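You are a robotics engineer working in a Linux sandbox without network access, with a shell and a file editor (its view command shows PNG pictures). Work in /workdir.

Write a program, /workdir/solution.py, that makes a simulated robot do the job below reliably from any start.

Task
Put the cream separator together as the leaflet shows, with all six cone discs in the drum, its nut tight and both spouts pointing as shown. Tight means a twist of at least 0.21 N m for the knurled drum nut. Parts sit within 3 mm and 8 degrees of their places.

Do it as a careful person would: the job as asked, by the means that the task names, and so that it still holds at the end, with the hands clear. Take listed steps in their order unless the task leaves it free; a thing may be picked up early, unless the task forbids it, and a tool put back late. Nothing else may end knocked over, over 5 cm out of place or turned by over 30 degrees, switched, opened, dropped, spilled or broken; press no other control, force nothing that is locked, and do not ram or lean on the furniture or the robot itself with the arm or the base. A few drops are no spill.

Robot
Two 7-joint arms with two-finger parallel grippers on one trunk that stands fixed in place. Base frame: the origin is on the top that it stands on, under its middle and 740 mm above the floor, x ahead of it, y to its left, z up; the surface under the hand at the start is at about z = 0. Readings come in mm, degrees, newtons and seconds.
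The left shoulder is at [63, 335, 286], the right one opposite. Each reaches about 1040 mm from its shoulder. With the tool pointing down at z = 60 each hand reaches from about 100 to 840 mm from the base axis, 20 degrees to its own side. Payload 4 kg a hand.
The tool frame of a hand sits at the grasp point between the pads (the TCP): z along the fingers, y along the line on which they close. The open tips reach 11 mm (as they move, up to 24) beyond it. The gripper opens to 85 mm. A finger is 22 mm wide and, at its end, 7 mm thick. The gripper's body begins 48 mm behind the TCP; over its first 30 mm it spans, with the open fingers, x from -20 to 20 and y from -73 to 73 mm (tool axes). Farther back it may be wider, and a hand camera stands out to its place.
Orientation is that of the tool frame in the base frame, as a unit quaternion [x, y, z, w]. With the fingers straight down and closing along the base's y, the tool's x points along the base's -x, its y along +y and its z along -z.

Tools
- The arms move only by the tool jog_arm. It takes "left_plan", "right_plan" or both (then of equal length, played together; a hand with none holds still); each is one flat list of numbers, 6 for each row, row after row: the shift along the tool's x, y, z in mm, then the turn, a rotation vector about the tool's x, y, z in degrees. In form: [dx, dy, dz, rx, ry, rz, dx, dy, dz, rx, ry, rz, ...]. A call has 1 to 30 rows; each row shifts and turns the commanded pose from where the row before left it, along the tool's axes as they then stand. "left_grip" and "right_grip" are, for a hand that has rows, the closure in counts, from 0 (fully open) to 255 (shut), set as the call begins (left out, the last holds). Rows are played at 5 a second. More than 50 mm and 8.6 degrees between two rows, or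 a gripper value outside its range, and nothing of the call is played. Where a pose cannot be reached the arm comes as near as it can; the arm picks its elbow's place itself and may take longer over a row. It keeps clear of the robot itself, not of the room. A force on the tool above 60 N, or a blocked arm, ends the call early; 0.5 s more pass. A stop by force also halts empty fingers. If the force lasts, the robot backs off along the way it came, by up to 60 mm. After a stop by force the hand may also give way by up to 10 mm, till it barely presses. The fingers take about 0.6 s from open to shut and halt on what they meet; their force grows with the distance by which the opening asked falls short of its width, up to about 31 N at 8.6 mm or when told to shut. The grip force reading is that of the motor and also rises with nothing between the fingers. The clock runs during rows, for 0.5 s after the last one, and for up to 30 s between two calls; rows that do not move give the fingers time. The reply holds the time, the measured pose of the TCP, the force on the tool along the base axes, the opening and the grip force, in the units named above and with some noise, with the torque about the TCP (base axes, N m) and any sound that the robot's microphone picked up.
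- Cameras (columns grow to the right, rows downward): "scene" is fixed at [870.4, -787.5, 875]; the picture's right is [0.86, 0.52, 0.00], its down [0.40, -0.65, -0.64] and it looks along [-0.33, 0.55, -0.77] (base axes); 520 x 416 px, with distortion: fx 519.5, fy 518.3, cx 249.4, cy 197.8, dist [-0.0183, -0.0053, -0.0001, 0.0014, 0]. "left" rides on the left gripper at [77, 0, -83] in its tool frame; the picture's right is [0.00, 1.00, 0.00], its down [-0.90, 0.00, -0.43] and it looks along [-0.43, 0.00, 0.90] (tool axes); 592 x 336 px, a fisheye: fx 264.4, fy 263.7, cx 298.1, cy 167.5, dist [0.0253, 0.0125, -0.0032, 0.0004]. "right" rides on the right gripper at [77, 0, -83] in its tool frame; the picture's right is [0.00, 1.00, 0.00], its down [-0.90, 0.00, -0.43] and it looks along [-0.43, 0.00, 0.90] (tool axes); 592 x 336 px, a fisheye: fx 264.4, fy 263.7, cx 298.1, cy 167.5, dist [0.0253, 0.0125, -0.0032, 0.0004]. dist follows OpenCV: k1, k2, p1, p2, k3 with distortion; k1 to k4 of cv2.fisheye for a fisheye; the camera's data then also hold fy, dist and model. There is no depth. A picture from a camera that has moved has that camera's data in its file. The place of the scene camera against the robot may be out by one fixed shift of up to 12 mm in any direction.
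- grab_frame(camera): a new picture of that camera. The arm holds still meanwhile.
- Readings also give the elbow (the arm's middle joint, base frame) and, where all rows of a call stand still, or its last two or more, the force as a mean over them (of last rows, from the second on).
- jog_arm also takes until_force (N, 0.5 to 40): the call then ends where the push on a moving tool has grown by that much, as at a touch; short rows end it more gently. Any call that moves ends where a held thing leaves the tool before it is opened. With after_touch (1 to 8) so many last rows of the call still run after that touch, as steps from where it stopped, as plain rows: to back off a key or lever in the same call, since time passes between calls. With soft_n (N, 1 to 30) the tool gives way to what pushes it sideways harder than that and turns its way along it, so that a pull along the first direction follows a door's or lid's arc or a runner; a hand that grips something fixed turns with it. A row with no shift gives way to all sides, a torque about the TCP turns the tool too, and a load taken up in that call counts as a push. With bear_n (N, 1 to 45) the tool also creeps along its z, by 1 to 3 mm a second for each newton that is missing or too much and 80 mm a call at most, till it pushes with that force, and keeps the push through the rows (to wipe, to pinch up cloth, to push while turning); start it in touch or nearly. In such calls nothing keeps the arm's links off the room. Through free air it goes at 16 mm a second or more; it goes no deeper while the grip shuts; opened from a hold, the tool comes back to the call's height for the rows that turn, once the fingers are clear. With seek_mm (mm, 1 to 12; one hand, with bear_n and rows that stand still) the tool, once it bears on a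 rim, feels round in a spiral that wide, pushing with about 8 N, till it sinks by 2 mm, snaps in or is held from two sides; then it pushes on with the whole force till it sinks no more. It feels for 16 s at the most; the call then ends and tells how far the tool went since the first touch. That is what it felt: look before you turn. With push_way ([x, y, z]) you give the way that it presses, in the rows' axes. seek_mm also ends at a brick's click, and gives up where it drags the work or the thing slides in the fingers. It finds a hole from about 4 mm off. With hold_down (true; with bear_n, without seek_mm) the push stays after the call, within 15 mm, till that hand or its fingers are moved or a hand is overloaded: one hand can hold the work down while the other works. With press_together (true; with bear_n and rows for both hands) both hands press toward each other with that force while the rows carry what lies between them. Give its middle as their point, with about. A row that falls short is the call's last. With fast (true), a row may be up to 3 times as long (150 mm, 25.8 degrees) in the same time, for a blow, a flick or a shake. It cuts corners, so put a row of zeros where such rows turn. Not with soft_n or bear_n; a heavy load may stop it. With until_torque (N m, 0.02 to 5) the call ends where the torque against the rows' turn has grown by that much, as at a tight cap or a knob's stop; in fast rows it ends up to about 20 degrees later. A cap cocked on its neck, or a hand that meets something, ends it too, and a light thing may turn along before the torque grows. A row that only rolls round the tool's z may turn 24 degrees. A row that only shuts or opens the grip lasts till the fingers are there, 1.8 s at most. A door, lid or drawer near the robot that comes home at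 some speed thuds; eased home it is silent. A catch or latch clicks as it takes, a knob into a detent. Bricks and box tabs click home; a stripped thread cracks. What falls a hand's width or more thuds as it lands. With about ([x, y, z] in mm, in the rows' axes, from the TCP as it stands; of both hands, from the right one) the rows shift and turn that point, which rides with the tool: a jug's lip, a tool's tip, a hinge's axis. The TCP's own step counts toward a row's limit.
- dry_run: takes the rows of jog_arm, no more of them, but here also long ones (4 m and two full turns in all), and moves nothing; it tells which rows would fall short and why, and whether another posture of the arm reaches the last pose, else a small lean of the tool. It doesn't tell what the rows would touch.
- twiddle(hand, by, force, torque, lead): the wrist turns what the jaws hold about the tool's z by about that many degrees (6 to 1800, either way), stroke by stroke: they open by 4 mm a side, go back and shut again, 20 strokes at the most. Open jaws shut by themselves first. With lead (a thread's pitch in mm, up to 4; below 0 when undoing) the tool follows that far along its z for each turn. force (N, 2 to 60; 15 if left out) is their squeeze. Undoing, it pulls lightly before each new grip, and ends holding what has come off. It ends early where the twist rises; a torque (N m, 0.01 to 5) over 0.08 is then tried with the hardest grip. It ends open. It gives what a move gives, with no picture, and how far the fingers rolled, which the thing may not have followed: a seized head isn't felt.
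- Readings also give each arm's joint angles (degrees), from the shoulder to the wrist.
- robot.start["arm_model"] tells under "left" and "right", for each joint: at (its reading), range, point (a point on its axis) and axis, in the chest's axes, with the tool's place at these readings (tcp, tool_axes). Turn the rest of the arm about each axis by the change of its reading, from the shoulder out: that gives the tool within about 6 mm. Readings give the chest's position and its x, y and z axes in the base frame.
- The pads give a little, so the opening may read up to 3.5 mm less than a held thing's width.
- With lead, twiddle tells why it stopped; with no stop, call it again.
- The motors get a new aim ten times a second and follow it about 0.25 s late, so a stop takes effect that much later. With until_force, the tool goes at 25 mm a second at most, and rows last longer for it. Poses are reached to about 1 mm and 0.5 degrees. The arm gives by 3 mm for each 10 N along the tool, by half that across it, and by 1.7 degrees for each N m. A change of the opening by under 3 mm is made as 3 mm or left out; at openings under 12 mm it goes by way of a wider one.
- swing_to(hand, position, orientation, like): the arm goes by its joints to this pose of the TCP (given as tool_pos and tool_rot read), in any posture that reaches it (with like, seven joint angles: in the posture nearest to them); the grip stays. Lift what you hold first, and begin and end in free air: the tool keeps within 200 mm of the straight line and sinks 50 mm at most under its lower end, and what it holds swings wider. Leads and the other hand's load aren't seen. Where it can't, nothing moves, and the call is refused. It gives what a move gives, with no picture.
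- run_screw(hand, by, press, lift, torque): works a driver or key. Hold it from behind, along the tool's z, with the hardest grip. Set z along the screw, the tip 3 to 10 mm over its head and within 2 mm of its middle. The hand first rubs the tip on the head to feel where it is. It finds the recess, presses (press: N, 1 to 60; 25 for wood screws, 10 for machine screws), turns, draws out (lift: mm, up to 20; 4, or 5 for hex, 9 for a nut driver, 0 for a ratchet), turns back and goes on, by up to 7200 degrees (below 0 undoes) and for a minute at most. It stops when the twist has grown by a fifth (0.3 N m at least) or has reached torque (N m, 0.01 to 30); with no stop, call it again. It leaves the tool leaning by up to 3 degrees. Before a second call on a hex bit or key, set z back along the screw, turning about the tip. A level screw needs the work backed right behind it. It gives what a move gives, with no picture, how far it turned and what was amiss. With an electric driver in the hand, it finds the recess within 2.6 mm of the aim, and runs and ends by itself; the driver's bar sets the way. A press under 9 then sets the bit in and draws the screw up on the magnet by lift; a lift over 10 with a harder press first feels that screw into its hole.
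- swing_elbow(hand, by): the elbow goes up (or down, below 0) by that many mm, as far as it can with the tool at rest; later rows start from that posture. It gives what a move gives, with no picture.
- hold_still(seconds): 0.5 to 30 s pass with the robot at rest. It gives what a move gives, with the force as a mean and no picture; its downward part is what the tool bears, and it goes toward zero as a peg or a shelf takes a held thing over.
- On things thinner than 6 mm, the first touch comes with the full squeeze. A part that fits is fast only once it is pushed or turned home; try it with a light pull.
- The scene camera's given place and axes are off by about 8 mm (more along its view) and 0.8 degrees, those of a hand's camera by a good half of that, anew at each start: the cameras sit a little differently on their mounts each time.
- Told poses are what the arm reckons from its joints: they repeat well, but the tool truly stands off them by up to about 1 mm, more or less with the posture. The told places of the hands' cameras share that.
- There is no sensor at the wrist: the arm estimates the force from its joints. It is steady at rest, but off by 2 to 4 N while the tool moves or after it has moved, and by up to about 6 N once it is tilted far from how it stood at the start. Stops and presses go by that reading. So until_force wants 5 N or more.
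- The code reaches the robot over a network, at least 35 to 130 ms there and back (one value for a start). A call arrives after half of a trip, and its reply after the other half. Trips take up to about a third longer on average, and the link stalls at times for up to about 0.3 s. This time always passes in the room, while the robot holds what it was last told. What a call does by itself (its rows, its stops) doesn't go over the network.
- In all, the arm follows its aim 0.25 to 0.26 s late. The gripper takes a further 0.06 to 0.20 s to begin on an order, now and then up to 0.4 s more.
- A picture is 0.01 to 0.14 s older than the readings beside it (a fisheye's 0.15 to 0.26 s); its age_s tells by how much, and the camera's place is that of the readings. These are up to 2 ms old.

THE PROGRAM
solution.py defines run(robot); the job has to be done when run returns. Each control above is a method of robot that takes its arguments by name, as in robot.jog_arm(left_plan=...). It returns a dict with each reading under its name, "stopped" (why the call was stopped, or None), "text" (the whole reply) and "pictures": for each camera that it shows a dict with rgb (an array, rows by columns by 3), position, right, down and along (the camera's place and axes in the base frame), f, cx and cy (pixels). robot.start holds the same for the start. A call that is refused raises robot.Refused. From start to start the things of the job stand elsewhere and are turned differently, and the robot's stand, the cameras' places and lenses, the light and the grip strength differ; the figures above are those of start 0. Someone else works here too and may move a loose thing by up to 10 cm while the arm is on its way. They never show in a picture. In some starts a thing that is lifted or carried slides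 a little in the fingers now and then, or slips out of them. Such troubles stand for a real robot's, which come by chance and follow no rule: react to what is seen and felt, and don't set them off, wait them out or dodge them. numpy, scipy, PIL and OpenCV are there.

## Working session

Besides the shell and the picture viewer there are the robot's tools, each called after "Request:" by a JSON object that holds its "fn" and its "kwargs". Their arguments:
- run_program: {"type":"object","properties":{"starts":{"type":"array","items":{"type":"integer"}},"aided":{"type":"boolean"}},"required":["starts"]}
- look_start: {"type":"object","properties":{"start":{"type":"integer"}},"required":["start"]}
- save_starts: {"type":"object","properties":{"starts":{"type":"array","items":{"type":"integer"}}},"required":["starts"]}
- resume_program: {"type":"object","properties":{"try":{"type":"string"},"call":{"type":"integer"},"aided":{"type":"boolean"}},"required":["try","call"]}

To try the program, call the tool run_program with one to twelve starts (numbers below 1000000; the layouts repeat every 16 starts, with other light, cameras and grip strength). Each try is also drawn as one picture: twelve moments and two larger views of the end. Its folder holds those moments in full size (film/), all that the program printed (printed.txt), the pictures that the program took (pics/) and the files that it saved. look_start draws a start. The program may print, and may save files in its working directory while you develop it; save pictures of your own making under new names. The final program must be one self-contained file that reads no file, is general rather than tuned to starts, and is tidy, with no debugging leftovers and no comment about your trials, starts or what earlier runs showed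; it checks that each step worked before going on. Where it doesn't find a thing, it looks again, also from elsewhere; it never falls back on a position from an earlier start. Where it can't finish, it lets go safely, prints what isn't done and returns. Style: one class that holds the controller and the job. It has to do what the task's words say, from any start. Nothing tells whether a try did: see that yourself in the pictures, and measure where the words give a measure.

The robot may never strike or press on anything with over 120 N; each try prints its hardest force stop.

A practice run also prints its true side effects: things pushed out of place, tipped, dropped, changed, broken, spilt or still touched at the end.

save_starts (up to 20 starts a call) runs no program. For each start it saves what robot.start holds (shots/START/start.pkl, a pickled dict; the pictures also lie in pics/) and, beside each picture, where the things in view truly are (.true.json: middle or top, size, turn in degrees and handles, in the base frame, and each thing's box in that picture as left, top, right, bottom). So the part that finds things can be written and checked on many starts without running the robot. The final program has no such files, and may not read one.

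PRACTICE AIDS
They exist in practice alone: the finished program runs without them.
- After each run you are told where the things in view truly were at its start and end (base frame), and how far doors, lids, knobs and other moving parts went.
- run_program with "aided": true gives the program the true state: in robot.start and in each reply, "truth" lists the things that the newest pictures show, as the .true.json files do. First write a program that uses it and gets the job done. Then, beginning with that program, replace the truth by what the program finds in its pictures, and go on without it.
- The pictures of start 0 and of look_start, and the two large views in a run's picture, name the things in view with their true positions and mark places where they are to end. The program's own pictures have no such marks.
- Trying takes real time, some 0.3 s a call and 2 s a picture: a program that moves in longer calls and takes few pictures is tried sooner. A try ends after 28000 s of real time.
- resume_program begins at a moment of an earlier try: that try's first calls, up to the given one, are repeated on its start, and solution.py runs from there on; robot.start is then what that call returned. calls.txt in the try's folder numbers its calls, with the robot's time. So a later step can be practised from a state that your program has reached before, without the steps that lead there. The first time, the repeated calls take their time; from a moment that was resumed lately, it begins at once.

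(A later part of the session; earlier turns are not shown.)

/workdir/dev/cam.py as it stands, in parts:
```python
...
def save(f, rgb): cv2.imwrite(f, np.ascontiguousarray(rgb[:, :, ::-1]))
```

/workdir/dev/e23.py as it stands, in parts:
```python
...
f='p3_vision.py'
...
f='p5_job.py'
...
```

```bash
cd /workdir; python - <<'E'
from PIL import Image
import glob
L=sorted(glob.glob('/workdir/runs/081_start323/pics/*_left.png'))[-6:]
R=sorted(glob.glob('/workdir/runs/081_start323/pics/*_right.png'))[-2:]
ims=[Image.open(f).convert('RGB') for f in L+R]
W,H=ims[0].size
out=Image.new('RGB',(2*W,4*H))
for k,i in enumerate(ims): out.paste(i,(k%2*W,k//2*H))
out.save('/tmp/last323.png'); print([f[-13:] for f in L+R])
E
```

```text
['/079_left.png', '/312_left.png', '/361_left.png', '/370_left.png', '/372_left.png', '/376_left.png', '420_right.png', '427_right.png']
```

View /tmp/last323.png

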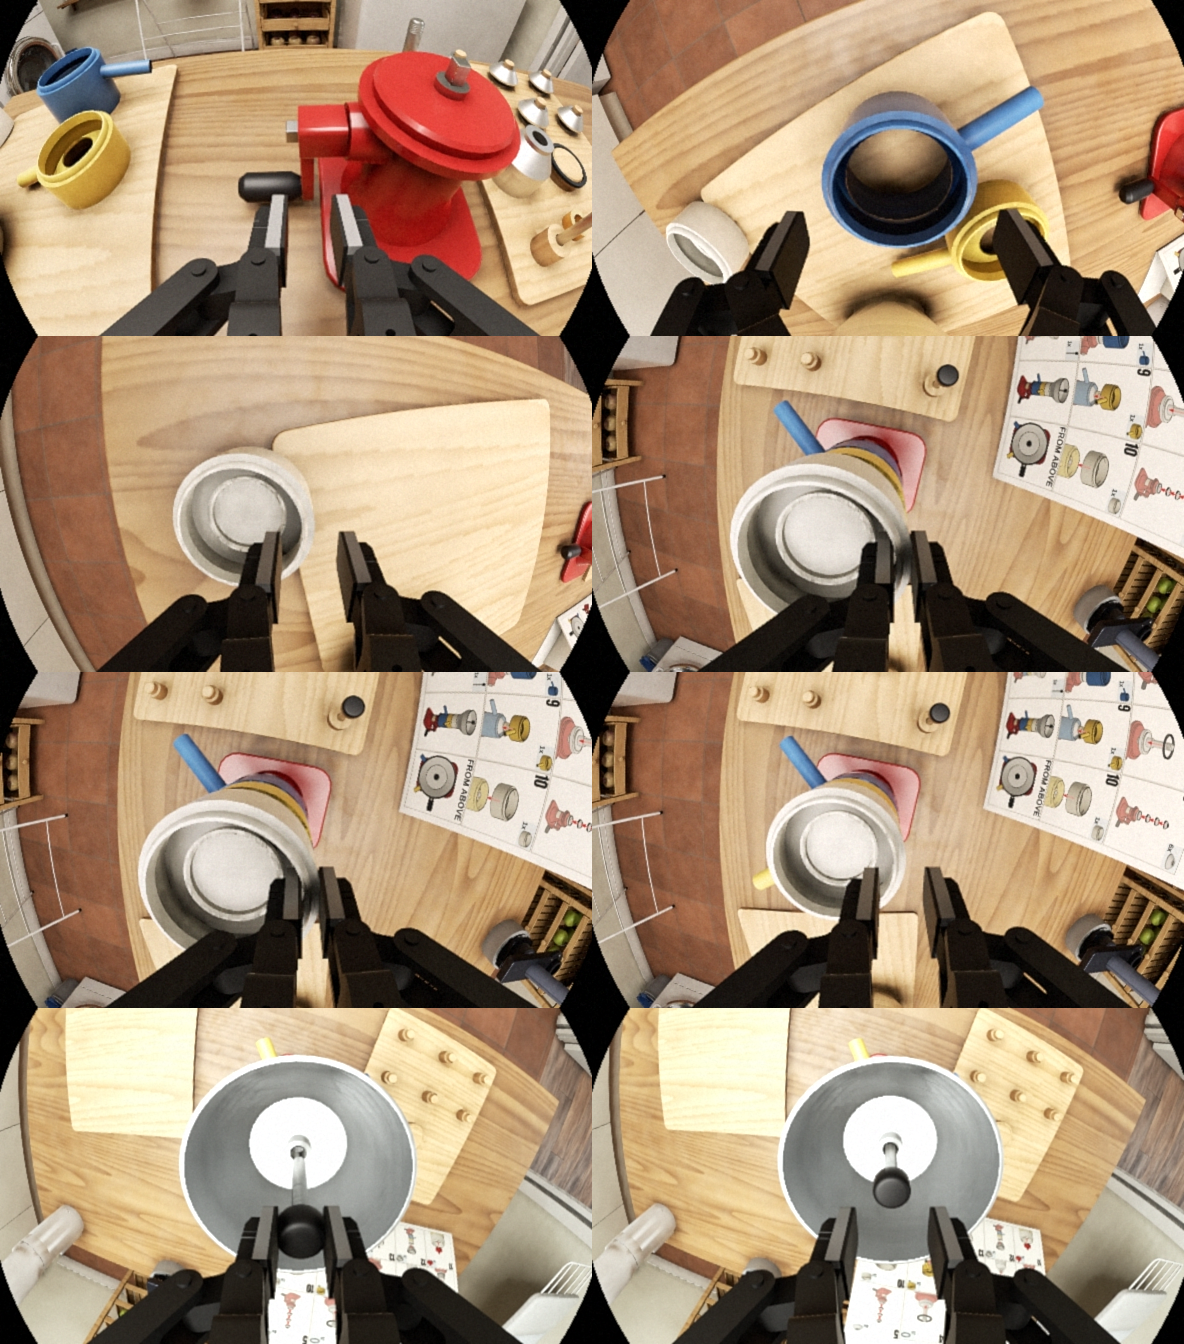

